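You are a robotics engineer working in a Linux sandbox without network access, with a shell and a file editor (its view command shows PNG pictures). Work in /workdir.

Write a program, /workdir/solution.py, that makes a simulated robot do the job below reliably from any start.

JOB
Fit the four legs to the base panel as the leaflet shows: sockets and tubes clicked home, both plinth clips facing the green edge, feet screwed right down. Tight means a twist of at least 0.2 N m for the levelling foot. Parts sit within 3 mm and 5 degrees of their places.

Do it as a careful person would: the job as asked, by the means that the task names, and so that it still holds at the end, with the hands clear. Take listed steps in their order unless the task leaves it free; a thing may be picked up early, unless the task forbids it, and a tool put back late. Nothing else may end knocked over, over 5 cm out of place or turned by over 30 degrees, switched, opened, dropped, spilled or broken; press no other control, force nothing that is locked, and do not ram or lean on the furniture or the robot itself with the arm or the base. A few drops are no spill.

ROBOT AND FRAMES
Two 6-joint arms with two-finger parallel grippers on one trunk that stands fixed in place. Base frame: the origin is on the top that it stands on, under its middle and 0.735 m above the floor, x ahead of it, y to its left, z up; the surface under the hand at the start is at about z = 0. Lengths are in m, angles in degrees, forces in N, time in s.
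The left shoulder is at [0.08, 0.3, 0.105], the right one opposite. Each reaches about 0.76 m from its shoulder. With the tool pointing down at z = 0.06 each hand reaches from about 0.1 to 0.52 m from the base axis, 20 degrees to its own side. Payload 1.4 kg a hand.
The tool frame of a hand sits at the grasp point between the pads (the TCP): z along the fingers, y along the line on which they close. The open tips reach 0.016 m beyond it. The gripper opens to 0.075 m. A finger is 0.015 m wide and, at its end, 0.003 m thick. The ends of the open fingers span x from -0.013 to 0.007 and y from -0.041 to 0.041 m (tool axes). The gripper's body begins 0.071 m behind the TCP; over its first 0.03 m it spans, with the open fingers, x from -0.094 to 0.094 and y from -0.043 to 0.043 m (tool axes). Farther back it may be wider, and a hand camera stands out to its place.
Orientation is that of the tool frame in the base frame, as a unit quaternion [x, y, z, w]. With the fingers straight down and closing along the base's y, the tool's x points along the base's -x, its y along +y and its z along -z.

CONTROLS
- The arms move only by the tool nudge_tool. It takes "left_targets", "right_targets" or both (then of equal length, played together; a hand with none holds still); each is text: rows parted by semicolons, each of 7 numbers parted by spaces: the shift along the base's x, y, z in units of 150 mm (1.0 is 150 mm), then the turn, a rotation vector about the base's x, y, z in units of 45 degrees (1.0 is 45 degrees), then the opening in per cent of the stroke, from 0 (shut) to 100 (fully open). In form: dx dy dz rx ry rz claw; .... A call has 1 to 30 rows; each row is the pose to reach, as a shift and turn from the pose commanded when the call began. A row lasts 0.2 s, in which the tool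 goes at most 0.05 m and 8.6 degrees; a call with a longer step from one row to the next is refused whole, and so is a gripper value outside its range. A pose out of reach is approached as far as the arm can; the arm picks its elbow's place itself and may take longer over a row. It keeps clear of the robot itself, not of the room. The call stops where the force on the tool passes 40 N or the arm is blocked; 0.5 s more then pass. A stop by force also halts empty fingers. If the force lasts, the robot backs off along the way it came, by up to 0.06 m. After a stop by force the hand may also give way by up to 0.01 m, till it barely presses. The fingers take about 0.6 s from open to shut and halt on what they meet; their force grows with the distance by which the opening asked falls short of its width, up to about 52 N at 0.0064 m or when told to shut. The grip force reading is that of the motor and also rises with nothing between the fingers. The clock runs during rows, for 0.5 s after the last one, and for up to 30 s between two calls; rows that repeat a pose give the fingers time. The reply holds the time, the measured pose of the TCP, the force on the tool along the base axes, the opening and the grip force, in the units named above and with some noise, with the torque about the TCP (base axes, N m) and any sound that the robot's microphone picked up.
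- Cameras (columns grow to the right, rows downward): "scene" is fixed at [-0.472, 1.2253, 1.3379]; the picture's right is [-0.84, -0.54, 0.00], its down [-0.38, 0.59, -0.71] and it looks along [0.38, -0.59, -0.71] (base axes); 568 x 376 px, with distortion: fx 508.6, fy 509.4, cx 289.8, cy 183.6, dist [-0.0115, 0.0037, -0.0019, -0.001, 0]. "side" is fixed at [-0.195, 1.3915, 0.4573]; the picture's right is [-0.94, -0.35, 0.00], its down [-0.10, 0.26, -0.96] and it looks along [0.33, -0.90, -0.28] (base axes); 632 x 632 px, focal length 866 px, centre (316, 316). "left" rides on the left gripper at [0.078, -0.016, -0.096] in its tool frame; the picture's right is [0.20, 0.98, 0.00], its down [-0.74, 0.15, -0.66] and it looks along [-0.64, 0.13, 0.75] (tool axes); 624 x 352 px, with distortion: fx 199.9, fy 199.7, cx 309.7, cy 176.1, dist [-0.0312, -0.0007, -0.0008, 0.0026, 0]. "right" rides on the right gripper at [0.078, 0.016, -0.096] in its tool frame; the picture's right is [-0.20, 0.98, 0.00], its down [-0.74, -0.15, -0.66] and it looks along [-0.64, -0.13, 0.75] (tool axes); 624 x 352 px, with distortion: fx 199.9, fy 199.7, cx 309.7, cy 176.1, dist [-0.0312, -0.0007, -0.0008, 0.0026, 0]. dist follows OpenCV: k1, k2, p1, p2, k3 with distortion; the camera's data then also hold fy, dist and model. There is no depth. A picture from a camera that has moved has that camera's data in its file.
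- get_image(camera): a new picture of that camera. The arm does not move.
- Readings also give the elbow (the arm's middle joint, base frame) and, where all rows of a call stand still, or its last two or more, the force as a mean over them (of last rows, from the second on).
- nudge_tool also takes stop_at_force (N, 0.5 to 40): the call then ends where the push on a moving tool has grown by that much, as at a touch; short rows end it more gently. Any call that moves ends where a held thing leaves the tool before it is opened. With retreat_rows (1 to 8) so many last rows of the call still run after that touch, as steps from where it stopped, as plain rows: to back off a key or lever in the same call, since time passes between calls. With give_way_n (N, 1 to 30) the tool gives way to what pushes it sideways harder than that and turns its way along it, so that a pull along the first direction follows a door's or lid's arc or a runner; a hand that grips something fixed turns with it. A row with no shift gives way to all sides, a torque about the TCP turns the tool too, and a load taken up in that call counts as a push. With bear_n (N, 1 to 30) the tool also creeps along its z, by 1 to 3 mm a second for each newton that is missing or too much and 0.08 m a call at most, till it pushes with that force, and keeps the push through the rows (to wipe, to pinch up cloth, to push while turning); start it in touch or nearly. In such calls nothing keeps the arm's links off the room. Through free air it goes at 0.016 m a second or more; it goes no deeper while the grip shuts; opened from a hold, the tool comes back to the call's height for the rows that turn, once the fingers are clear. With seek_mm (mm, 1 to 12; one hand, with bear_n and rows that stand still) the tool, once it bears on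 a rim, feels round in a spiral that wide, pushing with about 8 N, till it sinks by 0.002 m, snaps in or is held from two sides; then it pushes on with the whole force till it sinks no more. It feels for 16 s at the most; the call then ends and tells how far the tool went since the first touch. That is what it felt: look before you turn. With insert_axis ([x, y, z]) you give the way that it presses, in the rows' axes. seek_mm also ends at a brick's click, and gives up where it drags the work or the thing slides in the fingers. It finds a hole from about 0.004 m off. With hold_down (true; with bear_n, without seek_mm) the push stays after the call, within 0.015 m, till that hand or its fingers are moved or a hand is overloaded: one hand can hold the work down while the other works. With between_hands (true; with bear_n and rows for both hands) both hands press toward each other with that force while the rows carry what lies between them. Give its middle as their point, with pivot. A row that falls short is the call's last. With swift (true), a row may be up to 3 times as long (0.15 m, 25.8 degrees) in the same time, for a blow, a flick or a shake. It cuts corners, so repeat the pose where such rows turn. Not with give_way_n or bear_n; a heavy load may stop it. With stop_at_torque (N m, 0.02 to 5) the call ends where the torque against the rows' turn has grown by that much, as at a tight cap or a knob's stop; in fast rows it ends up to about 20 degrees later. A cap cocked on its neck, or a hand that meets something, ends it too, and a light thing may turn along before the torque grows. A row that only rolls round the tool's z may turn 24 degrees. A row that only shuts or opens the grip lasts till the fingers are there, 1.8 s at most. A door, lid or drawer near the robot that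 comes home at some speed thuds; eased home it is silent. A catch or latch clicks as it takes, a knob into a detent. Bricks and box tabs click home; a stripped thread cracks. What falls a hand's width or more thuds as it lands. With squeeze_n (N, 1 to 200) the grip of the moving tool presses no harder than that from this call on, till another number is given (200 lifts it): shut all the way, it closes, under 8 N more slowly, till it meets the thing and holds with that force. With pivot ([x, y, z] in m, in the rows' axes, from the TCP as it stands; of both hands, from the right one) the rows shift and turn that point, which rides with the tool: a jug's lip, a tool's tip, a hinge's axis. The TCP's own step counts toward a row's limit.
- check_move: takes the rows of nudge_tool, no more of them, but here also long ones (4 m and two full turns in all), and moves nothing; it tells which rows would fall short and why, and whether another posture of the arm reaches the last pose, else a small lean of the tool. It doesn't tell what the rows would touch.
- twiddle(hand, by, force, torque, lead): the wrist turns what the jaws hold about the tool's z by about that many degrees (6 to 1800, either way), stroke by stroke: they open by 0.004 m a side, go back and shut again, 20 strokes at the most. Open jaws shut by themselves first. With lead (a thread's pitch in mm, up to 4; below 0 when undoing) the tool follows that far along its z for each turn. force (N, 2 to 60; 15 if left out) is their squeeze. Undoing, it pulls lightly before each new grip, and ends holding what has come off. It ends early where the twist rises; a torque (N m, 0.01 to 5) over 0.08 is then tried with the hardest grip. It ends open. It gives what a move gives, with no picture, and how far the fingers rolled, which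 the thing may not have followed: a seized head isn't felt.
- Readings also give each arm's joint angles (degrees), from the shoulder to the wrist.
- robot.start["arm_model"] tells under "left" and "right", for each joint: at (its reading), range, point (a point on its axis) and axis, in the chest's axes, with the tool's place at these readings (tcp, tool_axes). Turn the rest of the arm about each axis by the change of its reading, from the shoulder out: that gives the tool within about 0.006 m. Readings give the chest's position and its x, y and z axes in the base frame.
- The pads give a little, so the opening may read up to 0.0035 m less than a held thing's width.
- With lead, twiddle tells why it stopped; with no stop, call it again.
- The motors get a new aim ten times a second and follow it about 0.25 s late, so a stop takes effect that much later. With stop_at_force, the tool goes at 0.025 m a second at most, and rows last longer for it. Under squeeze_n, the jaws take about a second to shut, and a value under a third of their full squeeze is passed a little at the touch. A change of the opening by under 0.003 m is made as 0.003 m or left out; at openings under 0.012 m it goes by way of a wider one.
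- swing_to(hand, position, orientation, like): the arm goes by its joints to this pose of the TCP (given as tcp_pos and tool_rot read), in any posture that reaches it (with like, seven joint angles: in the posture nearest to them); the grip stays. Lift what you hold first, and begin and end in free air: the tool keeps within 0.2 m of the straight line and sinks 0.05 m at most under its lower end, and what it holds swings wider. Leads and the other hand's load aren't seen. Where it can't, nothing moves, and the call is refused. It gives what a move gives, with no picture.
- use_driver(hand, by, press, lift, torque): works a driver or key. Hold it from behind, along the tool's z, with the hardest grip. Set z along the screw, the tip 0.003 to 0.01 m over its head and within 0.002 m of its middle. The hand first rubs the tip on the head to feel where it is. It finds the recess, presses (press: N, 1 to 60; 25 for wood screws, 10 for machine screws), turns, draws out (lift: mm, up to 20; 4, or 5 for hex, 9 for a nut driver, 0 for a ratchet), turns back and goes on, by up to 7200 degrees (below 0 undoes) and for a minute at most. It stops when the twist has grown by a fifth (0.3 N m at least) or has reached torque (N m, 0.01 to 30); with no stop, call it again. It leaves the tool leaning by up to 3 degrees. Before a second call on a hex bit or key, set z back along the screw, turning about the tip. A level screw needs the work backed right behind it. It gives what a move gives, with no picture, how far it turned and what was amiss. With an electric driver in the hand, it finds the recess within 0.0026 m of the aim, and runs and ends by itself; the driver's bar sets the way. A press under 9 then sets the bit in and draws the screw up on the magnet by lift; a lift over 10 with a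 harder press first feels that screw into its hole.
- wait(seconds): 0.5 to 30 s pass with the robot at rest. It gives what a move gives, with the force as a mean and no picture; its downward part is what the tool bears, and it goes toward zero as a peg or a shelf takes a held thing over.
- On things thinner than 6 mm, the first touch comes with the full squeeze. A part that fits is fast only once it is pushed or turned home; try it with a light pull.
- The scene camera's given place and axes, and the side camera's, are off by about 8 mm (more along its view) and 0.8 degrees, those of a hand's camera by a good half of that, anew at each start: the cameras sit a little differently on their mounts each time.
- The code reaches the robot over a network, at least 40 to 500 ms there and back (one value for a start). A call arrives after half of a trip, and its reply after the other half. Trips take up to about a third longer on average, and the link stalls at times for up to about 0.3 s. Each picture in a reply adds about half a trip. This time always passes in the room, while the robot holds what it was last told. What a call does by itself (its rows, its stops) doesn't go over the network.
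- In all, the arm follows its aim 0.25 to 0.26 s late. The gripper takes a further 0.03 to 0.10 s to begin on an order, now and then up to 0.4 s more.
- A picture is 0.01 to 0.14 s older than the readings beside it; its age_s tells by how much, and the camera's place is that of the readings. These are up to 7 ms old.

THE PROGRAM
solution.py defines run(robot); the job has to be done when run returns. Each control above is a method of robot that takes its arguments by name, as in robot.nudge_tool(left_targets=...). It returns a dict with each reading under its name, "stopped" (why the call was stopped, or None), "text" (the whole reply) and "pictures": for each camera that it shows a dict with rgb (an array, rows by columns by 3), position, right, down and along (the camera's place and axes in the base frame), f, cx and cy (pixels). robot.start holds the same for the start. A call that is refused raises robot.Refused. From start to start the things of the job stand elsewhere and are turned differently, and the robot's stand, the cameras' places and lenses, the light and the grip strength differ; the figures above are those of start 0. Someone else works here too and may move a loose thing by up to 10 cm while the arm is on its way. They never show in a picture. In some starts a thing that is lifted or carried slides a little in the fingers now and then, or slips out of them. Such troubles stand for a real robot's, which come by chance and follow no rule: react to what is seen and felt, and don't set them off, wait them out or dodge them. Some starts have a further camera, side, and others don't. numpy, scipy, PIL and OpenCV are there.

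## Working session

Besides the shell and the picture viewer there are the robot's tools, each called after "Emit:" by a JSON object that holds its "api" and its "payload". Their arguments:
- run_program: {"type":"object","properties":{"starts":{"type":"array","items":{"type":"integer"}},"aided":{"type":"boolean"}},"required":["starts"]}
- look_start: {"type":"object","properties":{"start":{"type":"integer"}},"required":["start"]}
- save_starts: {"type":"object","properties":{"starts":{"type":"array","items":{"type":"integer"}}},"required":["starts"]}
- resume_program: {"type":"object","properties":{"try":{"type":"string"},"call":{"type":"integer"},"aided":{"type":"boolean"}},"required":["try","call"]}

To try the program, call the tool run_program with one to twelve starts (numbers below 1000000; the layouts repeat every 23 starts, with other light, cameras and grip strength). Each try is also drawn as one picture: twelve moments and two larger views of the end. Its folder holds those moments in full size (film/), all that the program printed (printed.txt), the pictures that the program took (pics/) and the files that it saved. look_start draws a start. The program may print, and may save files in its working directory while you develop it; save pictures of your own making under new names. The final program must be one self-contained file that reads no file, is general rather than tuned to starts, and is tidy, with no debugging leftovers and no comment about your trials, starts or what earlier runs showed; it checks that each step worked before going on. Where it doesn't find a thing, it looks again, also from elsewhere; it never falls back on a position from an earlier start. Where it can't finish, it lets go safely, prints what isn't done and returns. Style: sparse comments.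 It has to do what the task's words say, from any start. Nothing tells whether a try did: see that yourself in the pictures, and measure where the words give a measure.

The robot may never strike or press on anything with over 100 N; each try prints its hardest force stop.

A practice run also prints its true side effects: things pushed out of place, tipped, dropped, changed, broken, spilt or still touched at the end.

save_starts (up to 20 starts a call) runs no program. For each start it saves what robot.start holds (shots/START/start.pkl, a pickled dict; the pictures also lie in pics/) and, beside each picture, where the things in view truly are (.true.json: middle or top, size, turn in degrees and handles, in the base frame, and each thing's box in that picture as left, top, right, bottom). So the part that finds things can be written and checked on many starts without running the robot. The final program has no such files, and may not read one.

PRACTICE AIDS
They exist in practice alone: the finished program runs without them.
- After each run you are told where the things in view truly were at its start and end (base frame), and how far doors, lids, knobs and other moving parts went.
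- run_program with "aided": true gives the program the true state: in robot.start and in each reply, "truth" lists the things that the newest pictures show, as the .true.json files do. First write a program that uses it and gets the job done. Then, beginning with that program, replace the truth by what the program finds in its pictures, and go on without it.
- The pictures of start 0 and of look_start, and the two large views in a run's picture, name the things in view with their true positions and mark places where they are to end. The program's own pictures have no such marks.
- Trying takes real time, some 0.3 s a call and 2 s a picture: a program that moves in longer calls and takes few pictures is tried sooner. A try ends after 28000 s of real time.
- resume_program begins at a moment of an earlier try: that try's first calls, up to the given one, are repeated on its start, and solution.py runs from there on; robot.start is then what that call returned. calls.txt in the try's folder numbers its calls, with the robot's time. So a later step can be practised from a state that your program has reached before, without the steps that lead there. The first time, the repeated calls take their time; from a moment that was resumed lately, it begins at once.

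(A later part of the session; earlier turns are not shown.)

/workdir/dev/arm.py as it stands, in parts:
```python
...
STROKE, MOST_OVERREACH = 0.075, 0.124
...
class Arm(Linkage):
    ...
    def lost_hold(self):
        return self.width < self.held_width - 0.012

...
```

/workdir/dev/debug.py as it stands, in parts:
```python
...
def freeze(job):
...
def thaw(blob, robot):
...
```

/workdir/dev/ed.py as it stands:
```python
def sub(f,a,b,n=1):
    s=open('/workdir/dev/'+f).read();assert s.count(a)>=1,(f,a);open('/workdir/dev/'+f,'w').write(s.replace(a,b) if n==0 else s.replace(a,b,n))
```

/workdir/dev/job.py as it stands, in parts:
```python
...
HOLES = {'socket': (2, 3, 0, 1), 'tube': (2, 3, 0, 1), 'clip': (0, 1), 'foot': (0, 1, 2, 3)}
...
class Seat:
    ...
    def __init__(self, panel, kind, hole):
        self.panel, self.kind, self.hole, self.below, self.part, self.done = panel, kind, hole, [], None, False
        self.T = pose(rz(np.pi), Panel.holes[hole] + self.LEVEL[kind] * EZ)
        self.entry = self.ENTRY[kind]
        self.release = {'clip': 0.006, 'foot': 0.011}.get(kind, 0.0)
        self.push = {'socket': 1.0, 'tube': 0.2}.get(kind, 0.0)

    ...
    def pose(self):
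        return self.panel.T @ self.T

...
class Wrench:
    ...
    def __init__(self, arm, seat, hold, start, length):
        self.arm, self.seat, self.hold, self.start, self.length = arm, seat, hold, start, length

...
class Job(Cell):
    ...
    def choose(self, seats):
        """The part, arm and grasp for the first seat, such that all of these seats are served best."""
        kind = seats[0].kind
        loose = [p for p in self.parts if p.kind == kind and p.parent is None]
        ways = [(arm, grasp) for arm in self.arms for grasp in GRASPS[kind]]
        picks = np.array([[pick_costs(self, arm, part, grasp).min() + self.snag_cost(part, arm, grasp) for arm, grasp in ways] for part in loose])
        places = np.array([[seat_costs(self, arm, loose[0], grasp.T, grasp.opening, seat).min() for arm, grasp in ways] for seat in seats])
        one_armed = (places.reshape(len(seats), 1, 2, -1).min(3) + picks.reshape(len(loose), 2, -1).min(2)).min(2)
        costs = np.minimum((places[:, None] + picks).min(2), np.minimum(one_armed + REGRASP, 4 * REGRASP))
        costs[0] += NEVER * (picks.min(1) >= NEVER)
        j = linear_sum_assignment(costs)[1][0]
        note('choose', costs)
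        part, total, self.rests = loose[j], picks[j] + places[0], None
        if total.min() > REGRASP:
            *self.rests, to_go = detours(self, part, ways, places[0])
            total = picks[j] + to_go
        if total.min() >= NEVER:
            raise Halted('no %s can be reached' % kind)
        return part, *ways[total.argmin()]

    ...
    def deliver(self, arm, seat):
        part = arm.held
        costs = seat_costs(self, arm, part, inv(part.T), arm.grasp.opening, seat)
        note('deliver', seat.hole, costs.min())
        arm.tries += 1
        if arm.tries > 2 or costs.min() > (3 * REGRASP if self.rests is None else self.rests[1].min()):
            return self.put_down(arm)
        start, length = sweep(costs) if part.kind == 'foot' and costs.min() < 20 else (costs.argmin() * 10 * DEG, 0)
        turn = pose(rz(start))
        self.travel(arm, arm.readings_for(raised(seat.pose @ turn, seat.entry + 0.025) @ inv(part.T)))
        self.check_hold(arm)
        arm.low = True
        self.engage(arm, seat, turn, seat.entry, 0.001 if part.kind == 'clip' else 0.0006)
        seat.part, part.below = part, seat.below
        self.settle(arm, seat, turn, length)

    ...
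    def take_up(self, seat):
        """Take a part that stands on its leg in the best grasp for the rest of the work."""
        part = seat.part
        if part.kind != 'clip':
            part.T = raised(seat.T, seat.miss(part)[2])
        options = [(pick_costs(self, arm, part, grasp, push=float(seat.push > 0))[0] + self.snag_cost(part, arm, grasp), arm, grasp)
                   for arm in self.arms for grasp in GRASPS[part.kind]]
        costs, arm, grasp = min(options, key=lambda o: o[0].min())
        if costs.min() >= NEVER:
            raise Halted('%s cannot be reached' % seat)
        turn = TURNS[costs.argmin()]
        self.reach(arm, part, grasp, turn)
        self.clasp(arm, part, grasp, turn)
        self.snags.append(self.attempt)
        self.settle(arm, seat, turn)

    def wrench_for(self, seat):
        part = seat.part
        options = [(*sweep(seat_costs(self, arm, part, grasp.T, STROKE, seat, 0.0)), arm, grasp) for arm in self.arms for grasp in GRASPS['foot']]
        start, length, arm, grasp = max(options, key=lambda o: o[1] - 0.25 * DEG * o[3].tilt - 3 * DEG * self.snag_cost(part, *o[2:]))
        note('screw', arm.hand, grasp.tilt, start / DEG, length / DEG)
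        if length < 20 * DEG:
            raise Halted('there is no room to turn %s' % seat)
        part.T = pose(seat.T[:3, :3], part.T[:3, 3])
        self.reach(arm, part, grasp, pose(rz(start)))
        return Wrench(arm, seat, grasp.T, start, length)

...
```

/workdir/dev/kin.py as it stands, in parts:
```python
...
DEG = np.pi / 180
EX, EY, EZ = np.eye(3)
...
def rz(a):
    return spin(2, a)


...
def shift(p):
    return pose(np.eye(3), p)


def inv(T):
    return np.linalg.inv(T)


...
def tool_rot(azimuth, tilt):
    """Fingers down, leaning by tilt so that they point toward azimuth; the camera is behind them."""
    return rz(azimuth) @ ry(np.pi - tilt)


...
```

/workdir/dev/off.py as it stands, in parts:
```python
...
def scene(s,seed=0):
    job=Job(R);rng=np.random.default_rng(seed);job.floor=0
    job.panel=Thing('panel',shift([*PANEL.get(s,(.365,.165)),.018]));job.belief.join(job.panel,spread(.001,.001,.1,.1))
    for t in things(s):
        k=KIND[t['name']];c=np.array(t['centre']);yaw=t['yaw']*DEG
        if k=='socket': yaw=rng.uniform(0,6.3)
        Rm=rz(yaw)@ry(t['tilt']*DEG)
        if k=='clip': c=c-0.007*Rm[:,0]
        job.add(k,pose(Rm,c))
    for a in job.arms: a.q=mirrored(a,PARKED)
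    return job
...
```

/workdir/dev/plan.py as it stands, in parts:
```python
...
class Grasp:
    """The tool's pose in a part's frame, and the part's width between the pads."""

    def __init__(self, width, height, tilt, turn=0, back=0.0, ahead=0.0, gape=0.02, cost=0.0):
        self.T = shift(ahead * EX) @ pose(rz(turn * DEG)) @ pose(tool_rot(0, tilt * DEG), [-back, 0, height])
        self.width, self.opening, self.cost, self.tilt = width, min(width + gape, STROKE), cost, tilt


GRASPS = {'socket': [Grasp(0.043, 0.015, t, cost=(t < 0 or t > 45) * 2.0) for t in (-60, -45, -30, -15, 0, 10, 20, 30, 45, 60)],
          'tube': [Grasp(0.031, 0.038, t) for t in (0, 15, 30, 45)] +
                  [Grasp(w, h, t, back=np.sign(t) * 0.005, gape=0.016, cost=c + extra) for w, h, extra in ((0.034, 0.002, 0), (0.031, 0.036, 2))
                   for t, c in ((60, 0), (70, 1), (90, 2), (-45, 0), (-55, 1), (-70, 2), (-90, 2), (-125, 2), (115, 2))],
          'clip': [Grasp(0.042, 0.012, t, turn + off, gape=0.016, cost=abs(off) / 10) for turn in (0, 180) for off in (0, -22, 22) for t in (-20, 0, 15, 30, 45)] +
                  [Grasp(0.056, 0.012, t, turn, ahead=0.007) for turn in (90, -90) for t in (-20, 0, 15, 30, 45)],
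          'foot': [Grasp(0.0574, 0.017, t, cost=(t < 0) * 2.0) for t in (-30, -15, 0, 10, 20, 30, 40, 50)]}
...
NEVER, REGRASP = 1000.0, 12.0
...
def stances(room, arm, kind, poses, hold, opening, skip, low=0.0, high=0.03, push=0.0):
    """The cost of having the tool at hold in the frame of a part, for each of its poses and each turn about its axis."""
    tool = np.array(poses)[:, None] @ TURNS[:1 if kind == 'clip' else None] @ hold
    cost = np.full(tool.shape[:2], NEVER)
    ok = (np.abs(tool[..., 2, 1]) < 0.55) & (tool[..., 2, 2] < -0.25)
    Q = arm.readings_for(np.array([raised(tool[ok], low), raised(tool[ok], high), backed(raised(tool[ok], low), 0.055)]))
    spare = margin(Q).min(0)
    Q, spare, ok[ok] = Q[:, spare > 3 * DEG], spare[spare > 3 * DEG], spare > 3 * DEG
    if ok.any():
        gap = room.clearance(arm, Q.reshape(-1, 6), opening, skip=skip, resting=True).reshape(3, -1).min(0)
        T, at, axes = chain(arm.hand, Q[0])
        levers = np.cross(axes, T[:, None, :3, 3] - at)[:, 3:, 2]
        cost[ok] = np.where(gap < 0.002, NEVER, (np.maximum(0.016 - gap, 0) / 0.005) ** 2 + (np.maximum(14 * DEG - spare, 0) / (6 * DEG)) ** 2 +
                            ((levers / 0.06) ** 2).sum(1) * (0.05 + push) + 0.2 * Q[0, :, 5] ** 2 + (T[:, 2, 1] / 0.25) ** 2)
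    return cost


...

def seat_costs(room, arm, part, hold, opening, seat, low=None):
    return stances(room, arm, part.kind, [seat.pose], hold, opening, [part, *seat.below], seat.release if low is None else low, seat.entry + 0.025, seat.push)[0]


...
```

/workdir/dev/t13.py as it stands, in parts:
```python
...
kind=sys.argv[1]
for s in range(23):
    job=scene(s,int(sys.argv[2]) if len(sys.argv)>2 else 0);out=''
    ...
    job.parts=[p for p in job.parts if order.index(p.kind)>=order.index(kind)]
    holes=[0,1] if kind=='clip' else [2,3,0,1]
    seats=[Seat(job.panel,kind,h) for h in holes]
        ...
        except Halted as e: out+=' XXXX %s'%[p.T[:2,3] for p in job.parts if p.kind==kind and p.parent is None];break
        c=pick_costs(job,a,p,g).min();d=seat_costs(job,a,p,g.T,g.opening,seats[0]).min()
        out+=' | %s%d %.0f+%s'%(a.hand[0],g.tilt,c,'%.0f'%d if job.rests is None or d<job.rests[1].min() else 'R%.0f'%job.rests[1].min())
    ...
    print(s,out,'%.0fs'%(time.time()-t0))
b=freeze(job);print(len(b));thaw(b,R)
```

```bash
cd /workdir/dev; export OMP_NUM_THREADS=1 OPENBLAS_NUM_THREADS=1; python3 - <<'E'
from ed import sub
sub('plan.py','''    def __init__(self, width, height, tilt, turn=0, back=0.0, ahead=0.0, gape=0.02, cost=0.0):
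        self.T = shift(ahead * EX) @ pose(rz(turn * DEG)) @ pose(tool_rot(0, tilt * DEG), [-back, 0, height])
        self.width, self.opening, self.cost, self.tilt = width, min(width + gape, STROKE), cost, tilt
''','''    def __init__(self, width, height, tilt, turn=0, back=0.0, ahead=0.0, aside=0.0, gape=0.02, cost=0.0):
        self.T = shift(ahead * EX) @ pose(rz(turn * DEG)) @ pose(tool_rot(0, tilt * DEG), [-back, aside, height])
        self.width, self.opening, self.cost, self.tilt = width, min(width + gape, STROKE), cost, tilt
        self.by_wall = aside != 0
''')
sub('plan.py','''for turn in (90, -90) for t in (-20, 0, 15, 30, 45)],''','''for turn in (90, -90) for t in (-20, 0, 15, 30, 45)] +
                  [Grasp(0.0075, 0.013, t, side * turn, back=0.0065, aside=side * 0.0172, gape=0.017, cost=3) for side in (-1, 1) for turn in range(-10, 191, 25) for t in (10, 30)],''')
sub('plan.py','''    Q, spare, ok[ok] = Q[:, spare > 3 * DEG], spare[spare > 3 * DEG], spare > 3 * DEG
''','''    Q, spare, ok[ok] = Q[:, spare > 0], spare[spare > 0], spare > 0
''')
sub('plan.py','''        cost[ok] = np.where(gap < 0.002, NEVER, (np.maximum(0.016 - gap, 0) / 0.005) ** 2 + (np.maximum(14 * DEG - spare, 0) / (6 * DEG)) ** 2 +
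                            ((levers / 0.06) ** 2).sum(1) * (0.05 + push) + 0.2 * Q[0, :, 5] ** 2 + (T[:, 2, 1] / 0.25) ** 2)
''','''        cramped = (np.maximum(0.016 - gap, 0) / 0.005) ** 2 + (np.maximum(14 * DEG - spare, 0) / (6 * DEG)) ** 2 + 20 * ((gap < 0.002) | (spare < 3 * DEG))
        awkward = ((levers / 0.06) ** 2).sum(1) * (0.05 + push) + 0.2 * Q[0, :, 5] ** 2 + (T[:, 2, 1] / 0.25) ** 2
        cost[ok] = np.where(gap < -0.002, NEVER, cramped + awkward)
''')
sub('plan.py','''def seat_costs(room, arm, part, hold, opening, seat, low=None):
    return stances(room, arm, part.kind, [seat.pose], hold, opening, [part, *seat.below], seat.release if low is None else low, seat.entry + 0.025, seat.push)[0]
''','''def seat_costs(room, arm, part, grasp, seat, hold=None, low=None):
    return NEVER * grasp.by_wall + stances(room, arm, part.kind, [seat.pose], grasp.T if hold is None else hold, grasp.opening, [part, *seat.below],
                                           seat.release if low is None else low, seat.entry + 0.025, seat.push)[0]
''')
sub('job.py','seat_costs(self, arm, loose[0], grasp.T, grasp.opening, seat)','seat_costs(self, arm, loose[0], grasp, seat)')
sub('job.py','seat_costs(self, arm, part, inv(part.T), arm.grasp.opening, seat)','seat_costs(self, arm, part, arm.grasp, seat, inv(part.T))')
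sub('job.py','seat_costs(self, arm, part, grasp.T, STROKE, seat, 0.0)','seat_costs(self, arm, part, grasp, seat, low=0.0)')
sub('job.py',"for arm in self.arms for grasp in GRASPS[part.kind]]\n        costs, arm","for arm in self.arms for grasp in GRASPS[part.kind] if not grasp.by_wall]\n        costs, arm")
sub('t13.py','seat_costs(job,a,p,g.T,g.opening,seats[0])','seat_costs(job,a,p,g,seats[0])')
sub('t13.py',"holes=[0,1] if kind=='clip' else [2,3,0,1]","holes=list(HOLES[kind])")
sub('t13.py',"for s in range(23):","for s in (map(int,sys.argv[3].split(',')) if len(sys.argv)>3 else range(23)):")
sub('t13.py',"b=freeze(job);print(len(b));thaw(b,R)","")
sub('off.py',"        if k=='socket': yaw=rng.uniform(0,6.3)\n","        if k=='socket': yaw=rng.uniform(0,6.3) if seed or s not in (0,8,10) else {0:-167,8:160,10:177}[s]*DEG\n")
sub('off.py',"        if k=='clip': c=c-0.007*Rm[:,0]","        if k=='clip': Rm=rz(yaw-np.pi/2);c=c-0.007*Rm[:,0]")
sub('arm.py','return self.width < self.held_width - 0.012','return self.width < 0.4 * self.held_width')
E
grep -n "clip" off.py; (python3 t13.py clip > /tmp/p_clip.txt 2>&1 &); python3 t13.py socket 0 0,8,10,22; python3 t13.py socket 1 0,8,10,22;  python3 t13.py foot 0 1; sleep 45; cat /tmp/p_clip.txt
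```

```text
5:KIND={'leg socket':'socket','leg tube':'tube','levelling foot':'foot','plinth clip':'clip'}
21:        if k=='clip': Rm=rz(yaw-np.pi/2);c=c-0.007*Rm[:,0]
0  | l20 0+0 | l10 0+0 | r-45 41+7 | l10 0+0 9s
8  | l10 0+0 | l10 0+0 | l-30 5+5 | l10 0+0 5s
10  | l10 0+0 | l10 0+0 | r10 0+0 | l-45 8+7 8s
22  | r30 1+1 | l10 0+0 | r-30 13+5 | l0 0+1 8s
0  | l-60 37+R12 | l10 0+0 | r10 0+0 | l10 0+0 8s
8  | l10 0+0 | l10 0+0 | l10 0+0 | l-60 12+R12 9s
10  | l20 0+0 | l10 0+0 | r10 0+0 | l-60 30+R12 9s
22  | r30 0+1 | l10 0+0 | r10 0+0 XXXX [array([0.144, 0.332])] 8s
1  | r30 0+0 | l30 0+0 | r40 0+0 | l-30 28+1 3s
0  | r30 0+R12 | l15 0+0 6s
1  | r45 3+0 | l0 0+R12 5s
2  | r15 0+0 | l30 1+0 1s
3  | r15 0+0 | l15 0+0 1s
4  | r30 2+2 | l30 3+R12 4s
5  | r45 0+0 | l15 0+R12 4s
6  | r45 0+0 | l45 0+R12 5s
7  | r30 3+0 | l15 1+0 2s
8  | r30 1+R12 | l30 0+0 4s
9  | l30 0+0 | r30 0+0 1s
10  | r30 0+2 | l15 0+0 1s
11  | r45 3+0 | l15 0+R12 5s
12  | r30 0+R12 | l30 0+R12 9s
13  | r30 4+3 | l30 0+0 1s
14  | r30 3+R12 | l45 3+2 4s
15  | r45 0+0 | l0 0+R12 5s
16  | r30 0+0 | l15 0+0 1s
17  | l30 0+0 | r30 4+0 1s
18  | l30 1+0 | r30 0+0 1s
19  | r30 2+0 | l30 0+0 1s
20  | r45 0+0 | l30 0+0 1s
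21  | r45 0+0 | l30 0+0 1s
22  | r30 2+0 | l15 0+0 1s
```

```bash
cd /workdir/dev; wc -l *.py | tail -50; cat build.py; cat debug.py
```

```text
   215 arm.py
    14 build.py
   217 cell.py
   110 debug.py
     2 ed.py
   178 find.py
   481 job.py
   190 kin.py
    30 lib.py
    29 off.py
    99 plan.py
    21 rep.py
    39 replay.py
    96 room.py
    50 shapes.py
    14 sheet.py
     9 t12.py
    23 t13.py
    10 t14.py
    14 t15.py
     5 t16.py
    14 t17.py
    24 t18.py
    38 t19.py
    34 t2.py
    17 t20.py
    32 t21.py
     7 t22.py
    26 t23.py
    19 t24.py
    16 t25.py
    12 t26.py
    13 t27.py
    22 t28.py
    13 t29.py
    21 t30.py
     9 t31.py
     4 t32.py
    23 t4.py
    21 t5.py
    15 v.py
   180 vis.py
   189 world.py
  2595 total
import sys,re
mods='kin vis shapes world find arm room cell plan job'.split()
s=''.join(open('/workdir/dev/%s.py'%m).read() for m in mods)
if 'final' in sys.argv:
    s=''.join(l for l in s.splitlines(True) if not l.strip().startswith('note('))
else:
    s+=open('/workdir/dev/debug.py').read()
    for a in sys.argv[1:]:
        if a.endswith('.pkl'):
            import base64;s+='\nSTATE=%r\n'%base64.b64encode(open(a,'rb').read());continue
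        s+='\n'+(open(a).read() if a.endswith('.py') else a)+'\n'
compile(s,'solution.py','exec')
open('/workdir/solution.py','w').write(s)
print(len(s.splitlines()),'lines')

import pickle, traceback
np.set_printoptions(linewidth=250, suppress=True, precision=3)
MM = np.array([1e3, 1e3, 1e3, 57.3, 57.3, 57.3])
DBG = dict(time=0.0, calls=0, pic=0, truth=[])
TRUE_NAME = {'socket': 'leg socket', 'tube': 'leg tube', 'foot': 'levelling foot', 'clip': 'plinth clip'}


def fmt(a):
    if isinstance(a, (float, np.floating)):
        return '%.4g' % a
    if isinstance(a, np.ndarray):
        big = np.nanmax(np.abs(np.where(np.isfinite(a), a, 0)), initial=0) > 1.0001
        return str(np.round(a, 1 if big else 3).tolist()).replace(',', '').replace('1000.0', '-').replace('inf', '-')
    return str(a)


def note(tag, *args):
    if tag == 'fits':
        shot, fits = args
        im = cv2.resize(shot.rgb, None, fx=1.5, fy=1.5, interpolation=cv2.INTER_CUBIC)
        edge = cv2.morphologyEx(cv2.resize(shot.hidden, im.shape[1::-1], interpolation=cv2.INTER_NEAREST), cv2.MORPH_GRADIENT, np.ones((2, 2))) > 0
        im[edge] = (70, 70, 160)
        for f in fits.values():
            if f.count:
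                for u, g in zip(f.edges.uv, f.good):
                    cv2.circle(im, tuple(np.round(((u + 0.5) * 1.5 - 0.5) * 16).astype(int).tolist()), 10, ((0, 255, 0) if f.sound else (255, 255, 0)) if g else (255, 0, 0), -1, cv2.LINE_AA, 4)
        DBG['pic'] += 1
        cv2.imwrite('v%03d.jpg' % DBG['pic'], im[:, :, ::-1], [cv2.IMWRITE_JPEG_QUALITY, 88])
        args = ['v%03d' % DBG['pic']] + ['%s%d/%.2f/%.1f%s' % (t.kind[0], f.count, f.quality, f.surprise, '' if f.sound else '!') for t, f in fits.items() if f.count]
    if tag == 'checkpoint':
        with open('state%04d.pkl' % DBG['calls'], 'wb') as f:
            f.write(freeze(args[0]))
        args = []
    if tag == 'truth':
        arm, part = args
        near = [t for t in DBG['truth'] if t['name'] == TRUE_NAME[part.kind]]
        near.sort(key=lambda t: np.linalg.norm(np.array(t['centre']) - part.pose[:3, 3]))
        args = [part.pose[:3, 3]] + [(t['centre'], t['yaw'], t['tilt']) for t in near[:1]]
    with open('notes.txt', 'a') as f:
        f.write('%.0f #%d %s %s\n' % (DBG['time'], DBG['calls'], tag, ' '.join(fmt(a) for a in args)))


def freeze(job):
    import io, pickle, zlib
    named = {id(v): k for k, v in globals().items() if isinstance(v, type) and v.__module__ == Cell.__module__}
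    named[id(type(job))] = 'JOB'
    named.update({id(v): 'SHAPES[%r]' % k for k, v in SHAPES.items()})

    class P(pickle.Pickler):
        def persistent_id(self, o):
            return 'ROBOT' if o is job.arms[0].robot else named.get(id(o))

        def reducer_override(self, o):
            if isinstance(o, Shot):
                return object.__new__, (Shot,), {k: v for k, v in vars(o).items() if k not in ('rgb', 'gray', 'slopes')}
            return (object.__new__, (type(o),), vars(o)) if id(type(o)) in named else NotImplemented
    out = io.BytesIO()
    P(out).dump((job, dict(DBG)))
    return zlib.compress(out.getvalue())


def thaw(blob, robot):
    import io, pickle, zlib

    class U(pickle.Unpickler):
        def persistent_load(self, name):
            return robot if name == 'ROBOT' else eval(name)
    job, dbg = U(io.BytesIO(zlib.decompress(blob))).load()
    DBG.update(dbg)
    return job


class Tap:
    def __init__(self, robot):
        self.robot, self.start = robot, robot.start
        self.Refused = robot.Refused

    def __getattr__(self, name):
        def call(**kw):
            r = getattr(self.robot, name)(**kw)
            DBG['calls'] += 1
            with open('replies.pkl', 'ab') as f:
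                pickle.dump((DBG['calls'], name, kw, {k: ({c: {a: b for a, b in p.items() if a != 'rgb'} for c, p in v.items()} if k == 'pictures' else v) for k, v in r.items() if k != 'truth' or name == 'get_image'}), f)
            DBG['time'] = r.get('time', DBG['time'])
            DBG['truth'] = r.get('truth') or DBG['truth']
            odd = [t for t in r['text'].split('\n') if not t.startswith(('left', 'right', 'time', 'chest', 'truth', 'stops so')) and name != 'get_image']
            if odd:
                note('said', odd)
            return r
        return call


_run, JOB = run, Job


def run(robot):
    try:
        if 'STATE' in globals():
            import base64
            tap = Tap(robot)
            job = thaw(base64.b64decode(STATE), tap)
            globals()['Job'] = lambda robot: job
            _run(tap)
        else:
            _run(Tap(robot))
    except Exception:
        note('crash', traceback.format_exc())
        print(traceback.format_exc()[-400:])
    note('end')
```

```bash
cd /workdir/dev; cat job.py
```

```text
# The job

HALF = {'socket': 0.022, 'tube': 0.0535, 'clip': 0.009, 'foot': 0.021}
HOLES = {'socket': (2, 3, 0, 1), 'tube': (2, 3, 0, 1), 'clip': (0, 1), 'foot': (0, 1, 2, 3)}
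CORNERS = 'front right', 'front left', 'back right', 'back left'
PITCH, TIGHT = 0.003, 0.27


class Seat:
    """Where one part of one leg belongs; the part first meets the leg when it is higher by entry."""
    LEVEL = {'socket': 0.010, 'tube': 0.058, 'clip': 0.041, 'foot': 0.104}
    ENTRY = {'socket': 0.012, 'tube': 0.0275, 'clip': 0.0795, 'foot': 0.0285}

    def __init__(self, panel, kind, hole):
        self.panel, self.kind, self.hole, self.below, self.part, self.done = panel, kind, hole, [], None, False
        self.T = pose(rz(np.pi), Panel.holes[hole] + self.LEVEL[kind] * EZ)
        self.entry = self.ENTRY[kind]
        self.release = {'clip': 0.006, 'foot': 0.011}.get(kind, 0.0)
        self.push = {'socket': 1.0, 'tube': 0.2}.get(kind, 0.0)

    def __str__(self):
        return 'the %s %s' % (CORNERS[self.hole], self.kind)

    @property
    def pose(self):
        return self.panel.T @ self.T

    def miss(self, part):
        """The part's lower end sideways, its height above its place, and its lean."""
        T = inv(self.pose) @ part.pose
        return np.r_[apply(T, -HALF[self.kind] * EZ)[:2], T[2, 3], T[:2, 2]]

    def turned(self):
        T = inv(self.pose) @ self.part.pose
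        return np.arctan2(T[1, 0], T[0, 0])


class Wrench:
    """A hand at a foot, with the turns that it can give it in one stroke."""

    def __init__(self, arm, seat, hold, start, length):
        self.arm, self.seat, self.hold, self.start, self.length = arm, seat, hold, start, length

    def tool(self, angles, sunk=0.0):
        height = np.maximum(self.seat.miss(self.seat.part)[2] - sunk, 0) + 0 * angles
        return raised(self.seat.pose @ pose(rz(self.start - angles)), height[..., None]) @ self.hold

    def turn(self, angle, force):
        """Turn the gripped foot clockwise, bearing on it; gives the twist at the end."""
        arm, point = self.arm, self.seat.part.pose[:3, 3]
        angles = np.linspace(0, angle, 2 + int(angle / (8 * DEG)))[1:]
        path = arm.readings_for(self.tool(angles, PITCH * angles / (2 * np.pi)))
        plain = np.array(arm.lead(path))
        push = np.array([arm.pushing(q, point, -force * EZ) for q in path]) - path
        share = next((k for k in np.linspace(1, 0.1, 10) if arm.allowed(plain + k * push, path, 0.105).all()), 0)
        arm.play(arm.rows(plain + share * push, 0.9))
        twist_ = arm.torque[2]
        note('stroke', angle / DEG, force * share, twist(inv(self.tool(angle)) @ arm.pose) * MM, arm.force, arm.torque, arm.width)
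        if force > 4:
            arm.play(arm.rows([path[-1]], 0.6))
        return twist_

    def swing_back(self, angle):
        self.arm.follow(self.arm.readings_for(self.tool(np.linspace(angle, 0, 2 + int(angle / (8 * DEG)))[1:])))


class Job(Cell):
    def __init__(self, robot):
        super().__init__(robot)
        self.seats, self.snags, self.attempt, self.rests = [], [], None, None

    def snag_cost(self, part, arm, grasp):
        """Ways that went wrong before are the less welcome."""
        return sum(3.0 * (a is arm) + 5.0 * (a is arm and g is grasp) for p, a, g in self.snags if np.linalg.norm(p - part.pose[:3, 3]) < 0.02)

    def choose(self, seats):
        """The part, arm and grasp for the first seat, such that all of these seats are served best."""
        kind = seats[0].kind
        loose = [p for p in self.parts if p.kind == kind and p.parent is None]
        ways = [(arm, grasp) for arm in self.arms for grasp in GRASPS[kind]]
        picks = np.array([[pick_costs(self, arm, part, grasp).min() + self.snag_cost(part, arm, grasp) for arm, grasp in ways] for part in loose])
        places = np.array([[seat_costs(self, arm, loose[0], grasp, seat).min() for arm, grasp in ways] for seat in seats])
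        one_armed = (places.reshape(len(seats), 1, 2, -1).min(3) + picks.reshape(len(loose), 2, -1).min(2)).min(2)
        costs = np.minimum((places[:, None] + picks).min(2), np.minimum(one_armed + REGRASP, 4 * REGRASP))
        costs[0] += NEVER * (picks.min(1) >= NEVER)
        j = linear_sum_assignment(costs)[1][0]
        note('choose', costs)
        part, total, self.rests = loose[j], picks[j] + places[0], None
        if total.min() > REGRASP:
            *self.rests, to_go = detours(self, part, ways, places[0])
            total = picks[j] + to_go
        if total.min() >= NEVER:
            raise Halted('no %s can be reached' % kind)
        return part, *ways[total.argmin()]

    def reach(self, arm, part, grasp, turn):
        """Bring the open fingers round the part."""
        def tool():
            return part.pose @ turn @ grasp.T

        note('reach', arm.hand, part.kind, part.pose[:3, 3], 'tilt', grasp.tilt)
        self.attempt = part.pose[:3, 3], arm, grasp
        self.clear_for(arm)
        self.travel(arm, arm.readings_for(backed(tool(), 0.055)), grasp.opening)
        tolerance = np.r_[0.0015, 0.002, 0.0012, [3 * DEG] * 3]
        if part.parent is None:
            part.loosen(part.unrest())
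        if not self.observe(arm, [part])[part].sound and part.parent is None:
            self.drop(part)
            raise Halted('the %s has moved' % part.kind)
        arm.low = True
        arm.slide(backed(tool(), 0.003))
        arm.align(np.eye(4), tool(), tolerance)
        self.observe(arm, [part])
        arm.align(np.eye(4), tool(), 1.3 * tolerance)

    def clasp(self, arm, part, grasp, turn):
        arm.grip(0.0, 200)
        arm.wait()
        note('gripped', arm.width, twist(inv(part.pose @ turn @ grasp.T) @ arm.pose) * MM)
        if abs(arm.width + 0.001 - grasp.width) > 0.005:
            if part.parent is None:
                self.drop(part)
            raise Halted('the fingers missed the %s' % part.kind)
        part.T = part.T @ turn
        part.attach(arm)
        arm.held, arm.grasp, arm.held_width = part, grasp, arm.width
        part.loosen(np.r_[0.0007, 0.006, 0.0007, 5 * DEG, 2 * DEG, 5 * DEG])
        axis = part.T[:3, 2]
        part.bind(np.array([np.r_[EY, 0, 0, 0], np.r_[0, 0, 0, np.cross(axis, EY)]]),
                  np.array([inv(grasp.T)[1, 3] - part.T[1, 3], -axis[1]]), [0.0002, 0.4 * DEG])

    def fetch(self, seats):
        kind = seats[0].kind
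        if self.missing(kind):
            self.search(kind)
        if not any(p.kind == kind and p.parent is None for p in self.parts):
            raise Halted('no %s was found' % kind)
        part, arm, grasp = self.choose(seats)
        turn = TURNS[pick_costs(self, arm, part, grasp).argmin()]
        self.reach(arm, part, grasp, turn)
        self.clasp(arm, part, grasp, turn)
        arm.slide(raised(arm.pose, 0.03))
        arm.low, arm.tries = False, 0
        self.check_hold(arm)

    def check_hold(self, arm):
        """See how the part sits in the fingers; it may have slid."""
        part = arm.held
        part.loosen(np.r_[0.0003, 0, 0.0003, 0, 0.5 * DEG, 0])
        fit = self.observe(arm, [part])[part]
        if arm.lost_hold():
            raise Halted('the %s slipped out' % part.kind)
        if not fit.sound:
            part.loosen(np.r_[0.004, 0, 0.004, 0, 10 * DEG, 0])
            fit = self.observe(arm, [part])[part]
        note('in hand', arm.width, twist(part.T @ arm.grasp.T) * MM, fit.sound)

    def withdraw(self, arm, upward=False):
        arm.slide(raised(arm.pose, 0.09) if upward else backed(arm.pose, 0.055))
        arm.low = False

    def let_go(self, arm, parent):
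        part, arm.held = arm.held, None
        part.attach(parent)
        part.loosen(spread(0.001, 0.001, 1, 1))
        arm.grip(arm.grasp.opening)
        self.withdraw(arm, parent and part.kind == 'clip')

    def put_down(self, arm):
        """Lay the held part where it can be taken up again in a better way."""
        part = arm.held
        poses, rest = self.rests or (resting_places(self, part), 0)
        costs = stances(self, arm, part.kind, poses, inv(part.T), arm.grasp.opening, [part]) + np.reshape(rest, (-1, 1))
        if costs.min(initial=NEVER) >= NEVER:
            self.rests = None
            raise Halted('there is no room to put the %s down' % part.kind)
        i, k = np.unravel_index(costs.argmin(), costs.shape)
        note('put down', costs.min(), poses[i][:3, 3], poses[i][:3, 2])
        goal = poses[i] @ TURNS[k]
        self.travel(arm, arm.readings_for(raised(goal, 0.03) @ inv(part.T)))
        self.check_hold(arm)
        arm.low = True
        arm.slide(raised(goal, 0.008) @ inv(part.T))
        arm.align(part.T, goal, np.r_[0.005, 0.005, 0.003, 2 * DEG, 2 * DEG, 6 * DEG], hover=0.006)
        arm.sink(part.pose[:3, 3], part.pose[2, 3] - goal[2, 3] + 0.001)
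        self.let_go(arm, None)
        part.T = pose(goal[:3, :3], np.r_[part.T[:2, 3], goal[2, 3]])
        self.belief.reset(part.slot, part.unrest())
        self.observe(arm, [part])

    def engage(self, arm, seat, turn, height, slack):
        """Line the held part up over what it meets at this height above its place, and lower it a little way in."""
        part, tip = arm.held, shift(-HALF[seat.kind] * EZ)
        tolerance = np.r_[slack, slack, 0.003, 1.5 * DEG, 1.5 * DEG, (2 if part.kind == 'clip' else 6) * DEG]
        for _ in range(4):
            arm.slide(raised(seat.pose @ turn, height + 0.009) @ inv(part.T), 0.3)
            for _ in range(4):
                self.check_hold(arm)
                if arm.align(part.T @ tip, raised(seat.pose @ turn, height) @ tip, tolerance, hover=0.006) == 0:
                    break
            note('hover', seat.miss(part) * MM[:5])
            arm.sink(part.pose[:3, 3], seat.miss(part)[2] - height + 0.003)
            note('sunk', seat.miss(part) * MM[:5], arm.force)
            if np.linalg.norm(seat.miss(part)[:2]) < 0.001 + 2 * slack:
                arm.bear(arm.readings_for(raised(seat.pose @ turn, height - 0.012) @ inv(part.T)), part.pose[:3, 3], 6 * (part.kind == 'socket'))
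                note('tried', seat.miss(part) * MM[:5], arm.force)
                if seat.miss(part)[2] < height - 0.0045:
                    return
        raise Halted('the %s does not go in' % part.kind)

    def press_home(self, arm, seat, turn):
        """Push harder and harder till the part snaps in."""
        part = arm.held
        q = arm.readings_for(seat.pose @ turn @ inv(part.T))
        for force in (3, 12, 17, 22, 27, 32, 36):
            given = arm.bear(q, seat.pose[:3, 3], force)
            note('push', given, seat.miss(part) * MM[:5], arm.force, arm.width)
            if 'snap' in arm.heard or given < force:
                break
        arm.bear(q, seat.pose[:3, 3], 0, 0.3)

    def thread_clip(self, arm, seat):
        """Lead the clip over the tube's shoulder and down to the socket."""
        part = arm.held
        if seat.miss(part)[2] > 0.046:
            self.engage(arm, seat, np.eye(4), 0.046, 0.0007)
        for height in (0.02, 0.005):
            arm.slide(raised(seat.pose, height) @ inv(part.T), 0.15)
            self.check_hold(arm)
            note('clip', seat.miss(part) * MM[:5], seat.turned() / DEG, arm.force)
        arm.align(part.T, raised(seat.pose, 0.003), np.r_[0.0015, 0.0015, 0.003, 2 * DEG, 2 * DEG, 1.5 * DEG], tries=4)

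    def settle(self, arm, seat, turn, length=0.0):
        """Bring the held part, which is on its leg, as far as this grip can, and let go of it."""
        part = arm.held
        if part.kind == 'clip':
            self.thread_clip(arm, seat)
        elif part.kind == 'foot':
            arm.bear(arm.readings_for(raised(seat.pose @ turn, seat.release) @ inv(part.T)), part.pose[:3, 3], 1)
            self.check_hold(arm)
            if length:
                Wrench(arm, seat, inv(part.T), twist(turn)[5], length).turn(length, 2)
        else:
            self.press_home(arm, seat, turn)
        self.leave(arm, seat)

    def deliver(self, arm, seat):
        part = arm.held
        costs = seat_costs(self, arm, part, arm.grasp, seat, inv(part.T))
        note('deliver', seat.hole, costs.min())
        arm.tries += 1
        if arm.tries > 2 or costs.min() > (3 * REGRASP if self.rests is None else self.rests[1].min()):
            return self.put_down(arm)
        start, length = sweep(costs) if part.kind == 'foot' and costs.min() < 20 else (costs.argmin() * 10 * DEG, 0)
        turn = pose(rz(start))
        self.travel(arm, arm.readings_for(raised(seat.pose @ turn, seat.entry + 0.025) @ inv(part.T)))
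        self.check_hold(arm)
        arm.low = True
        self.engage(arm, seat, turn, seat.entry, 0.001 if part.kind == 'clip' else 0.0006)
        seat.part, part.below = part, seat.below
        self.settle(arm, seat, turn, length)

    def leave(self, arm, seat):
        self.panel.loosen(spread(0.0004, 0, 0, 0.1))
        self.let_go(arm, self.panel)
        self.review(seat, arm)

    def review(self, seat, arm):
        """See where the part on the leg has got to."""
        part = seat.part
        if part.kind == 'clip' and seat.miss(part)[2] < 0.012:
            part.T = raised(part.T, -seat.miss(part)[2])
        seen = self.observe(arm, [part])[part].sound
        if not seen:
            part.loosen(spread(0.001, 0.003, 2, 2))
            seen = any(self.observe(other, [part])[part].sound for other in self.inspect(part, 2))
        note('left', seen, seat.miss(part) * MM[:5], seat.turned() / DEG)
        note('truth', arm, part)
        if part.kind == 'clip':
            seat.done = seen and seat.miss(part)[2] < 0.002
        elif part.kind != 'foot':
            seat.done = 'snap' in arm.heard or seen and seat.miss(part)[2] < 0.001 and part.presses > 0
            part.presses += 1
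        if not seen and not seat.done:
            seat.part = None
            self.drop(part)

    def take_up(self, seat):
        """Take a part that stands on its leg in the best grasp for the rest of the work."""
        part = seat.part
        if part.kind != 'clip':
            part.T = raised(seat.T, seat.miss(part)[2])
        options = [(pick_costs(self, arm, part, grasp, push=float(seat.push > 0))[0] + self.snag_cost(part, arm, grasp), arm, grasp)
                   for arm in self.arms for grasp in GRASPS[part.kind] if not grasp.by_wall]
        costs, arm, grasp = min(options, key=lambda o: o[0].min())
        if costs.min() >= NEVER:
            raise Halted('%s cannot be reached' % seat)
        turn = TURNS[costs.argmin()]
        self.reach(arm, part, grasp, turn)
        self.clasp(arm, part, grasp, turn)
        self.snags.append(self.attempt)
        self.settle(arm, seat, turn)

    def wrench_for(self, seat):
        part = seat.part
        options = [(*sweep(seat_costs(self, arm, part, grasp, seat, low=0.0)), arm, grasp) for arm in self.arms for grasp in GRASPS['foot']]
        start, length, arm, grasp = max(options, key=lambda o: o[1] - 0.25 * DEG * o[3].tilt - 3 * DEG * self.snag_cost(part, *o[2:]))
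        note('screw', arm.hand, grasp.tilt, start / DEG, length / DEG)
        if length < 20 * DEG:
            raise Halted('there is no room to turn %s' % seat)
        part.T = pose(seat.T[:3, :3], part.T[:3, 3])
        self.reach(arm, part, grasp, pose(rz(start)))
        return Wrench(arm, seat, grasp.T, start, length)

    def wind(self, wrench, angle, force, again=True):
        """One stroke on the foot; gives the twist that it met."""
        arm, seat, part = wrench.arm, wrench.seat, wrench.seat.part
        arm.grip(0.0, 30)
        if abs(arm.width - 0.0565) > 0.004:
            raise Halted('the fingers missed %s' % seat)
        twist_ = wrench.turn(angle, force)
        arm.grip(STROKE)
        part.T = raised(part.T, -np.clip(seat.miss(part)[2], 0, PITCH * angle / (2 * np.pi)))
        part.loosen(spread(0.0005, 0.001, 0.3, 0))
        for other in seat.below:
            other.loosen(spread(0.0002, 0, 0.2, 0))
        if again:
            wrench.swing_back(angle)
            self.observe(arm, [part])
            note('foot', seat.miss(part) * MM[:5])
            note('truth', arm, part)
            arm.align(np.eye(4), wrench.tool(0.0), np.r_[0.002, 0.002, 0.0015, 3 * DEG, 3 * DEG, 3 * DEG], tries=4)
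        return twist_

    def screw(self, seat):
        """Run the foot down, then tighten it while pressing the leg on the panel so that it does not just spin."""
        wrench, heights, firm = self.wrench_for(seat), [], 0
        while firm < 2:
            heights.append(seat.miss(seat.part)[2])
            if len(heights) > 2 + 900 * DEG / wrench.length and heights[-1] > heights[-1 - int(900 * DEG / wrench.length)] - 0.0007:
                raise Halted('%s turns but does not get tight' % seat)
            if heights[-1] > 0.0015:
                self.wind(wrench, wrench.length, 2)
            else:
                firm += self.wind(wrench, min(wrench.length, 80 * DEG), 12) > TIGHT
        self.withdraw(wrench.arm)
        seat.done = True

    def find_plate(self, seat):
        """Find how the clip on this leg is turned; tells whether its plate was plainly seen."""
        clip, turns, scores = seat.part, pose(rz(np.arange(0, 360, 1.5) * DEG)), None
        others, clip.T = [p for p in self.parts if p is not clip], seat.T
        for arm in self.inspect(clip, 3):
            self.observe(arm, without=clip)
            scores = np.array([evidence(arm.shot, inv(arm.camera), clip.shape, seat.pose @ turn, others) for turn in turns]) + (0 if scores is None else scores)
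            clip.T = seat.T @ turns[scores.argmax()]
            self.belief.reset(clip.slot, spread(0.0006, 0.0003, 0.5, 2))
            seen = scores.max() > np.median(scores) + 15 and self.match(arm.shot, [clip])[clip].sound
            note('plate', seat.hole, seen, scores.max(), np.median(scores), seat.turned() / DEG, seat.miss(clip) * MM[:5])
            note('truth', None, clip)
            if seen:
                return True
        if scores is None:
            raise Halted('%s cannot be seen' % seat)
        return False

    def face_clip(self, seat):
        """Tightening spins the leg and its clip; spin them on, the tightening way, till the plate faces the green edge again."""
        foot = next(s for s in self.seats if s.kind == 'foot' and s.hole == seat.hole)
        for _ in range(8):
            seen = self.find_plate(seat)
            if seen and abs(seat.turned()) < 2.5 * DEG:
                return
            left = seat.turned() % (2 * np.pi) if seen else np.pi
            left += DEG if left < 40 * DEG else -8 * DEG
            wrench = self.wrench_for(foot)
            strokes = int(np.ceil(left / wrench.length))
            for k in range(strokes):
                self.wind(wrench, left / strokes, 2, k + 1 < strokes)
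            self.withdraw(wrench.arm)
        raise Halted('%s does not face the green edge' % seat)

    def recover(self, seat):
        """Get the hands into free air after a step that went wrong."""
        for arm in self.arms:
            arm.wait()
            arm.resync()
            if arm.held and arm.held is seat.part:
                self.leave(arm, seat)
            elif arm.held and arm.lost_hold():
                self.drop(arm.held)
                arm.held = None
            if arm.low:
                arm.low = False
                if arm.held:
                    arm.slide(raised(arm.pose, 0.03))
                else:
                    arm.grip(max(arm.opening, min(arm.width + 0.016, STROKE)))
                    self.withdraw(arm)

    def persist(self, seat, step, done, most=16):
        """Repeat a step till it is done, recovering from whatever goes wrong."""
        trouble = None
        for _ in range(most):
            try:
                if trouble:
                    self.recover(seat)
                else:
                    step()
                trouble = None
            except Halted as why:
                note('TROUBLE', why)
                trouble = why
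                self.snags += [self.attempt] if self.attempt else []
                self.attempt = None
            if done() and not trouble:
                return
        raise Halted(trouble or 'gave up on %s' % seat)

    def advance(self, seat):
        holder = next((arm for arm in self.arms if arm.held), None)
        if holder:
            self.deliver(holder, seat)
        elif seat.part is None:
            self.fetch([s for s in self.seats if s.kind == seat.kind and not s.done])
        elif seat.kind == 'foot':
            self.screw(seat)
        else:
            self.take_up(seat)

    def check_clip(self, seat):
        def step():
            self.face_clip(seat)
            seat.done = True

        seat.done = False
        self.persist(seat, step, lambda: seat.done, 6)

    def work(self):
        if self.panel is None:
            self.survey()
            self.seats = [Seat(self.panel, kind, hole) for kind, holes in HOLES.items() for hole in holes]
        clips = [s for s in self.seats if s.kind == 'clip']
        for seat in self.seats:
            if not seat.done:
                note('checkpoint', self)
                for arm in self.arms:
                    arm.heard = ''
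                seat.below = [s.part for s in self.seats if s.hole == seat.hole and s.done]
                self.persist(seat, lambda: self.advance(seat), lambda: seat.done)
                if seat.kind == 'foot' and seat.hole < len(clips):
                    self.check_clip(clips[seat.hole])
        note('checkpoint', self)
        for seat in clips:
            self.check_clip(seat)

    def wind_up(self):
        """Leave the hands empty and clear."""
        def step():
            for arm in self.arms:
                if arm.held:
                    self.put_down(arm)
            for arm in self.arms:
                self.park(arm)

        self.rests = None
        self.persist(next((s for s in self.seats if not s.done), None), step, lambda: not any(arm.held or arm.low for arm in self.arms), 6)


def run(robot):
    job = Job(robot)
    for stage in (job.work, job.wind_up):
        try:
            stage()
        except Halted as why:
            print('Stopped:', why)
    undone = [str(seat) for seat in job.seats if not seat.done] if job.seats else ['the whole job']
    print('Not done: ' + ', '.join(undone) if undone else 'All four legs are fitted.')
```

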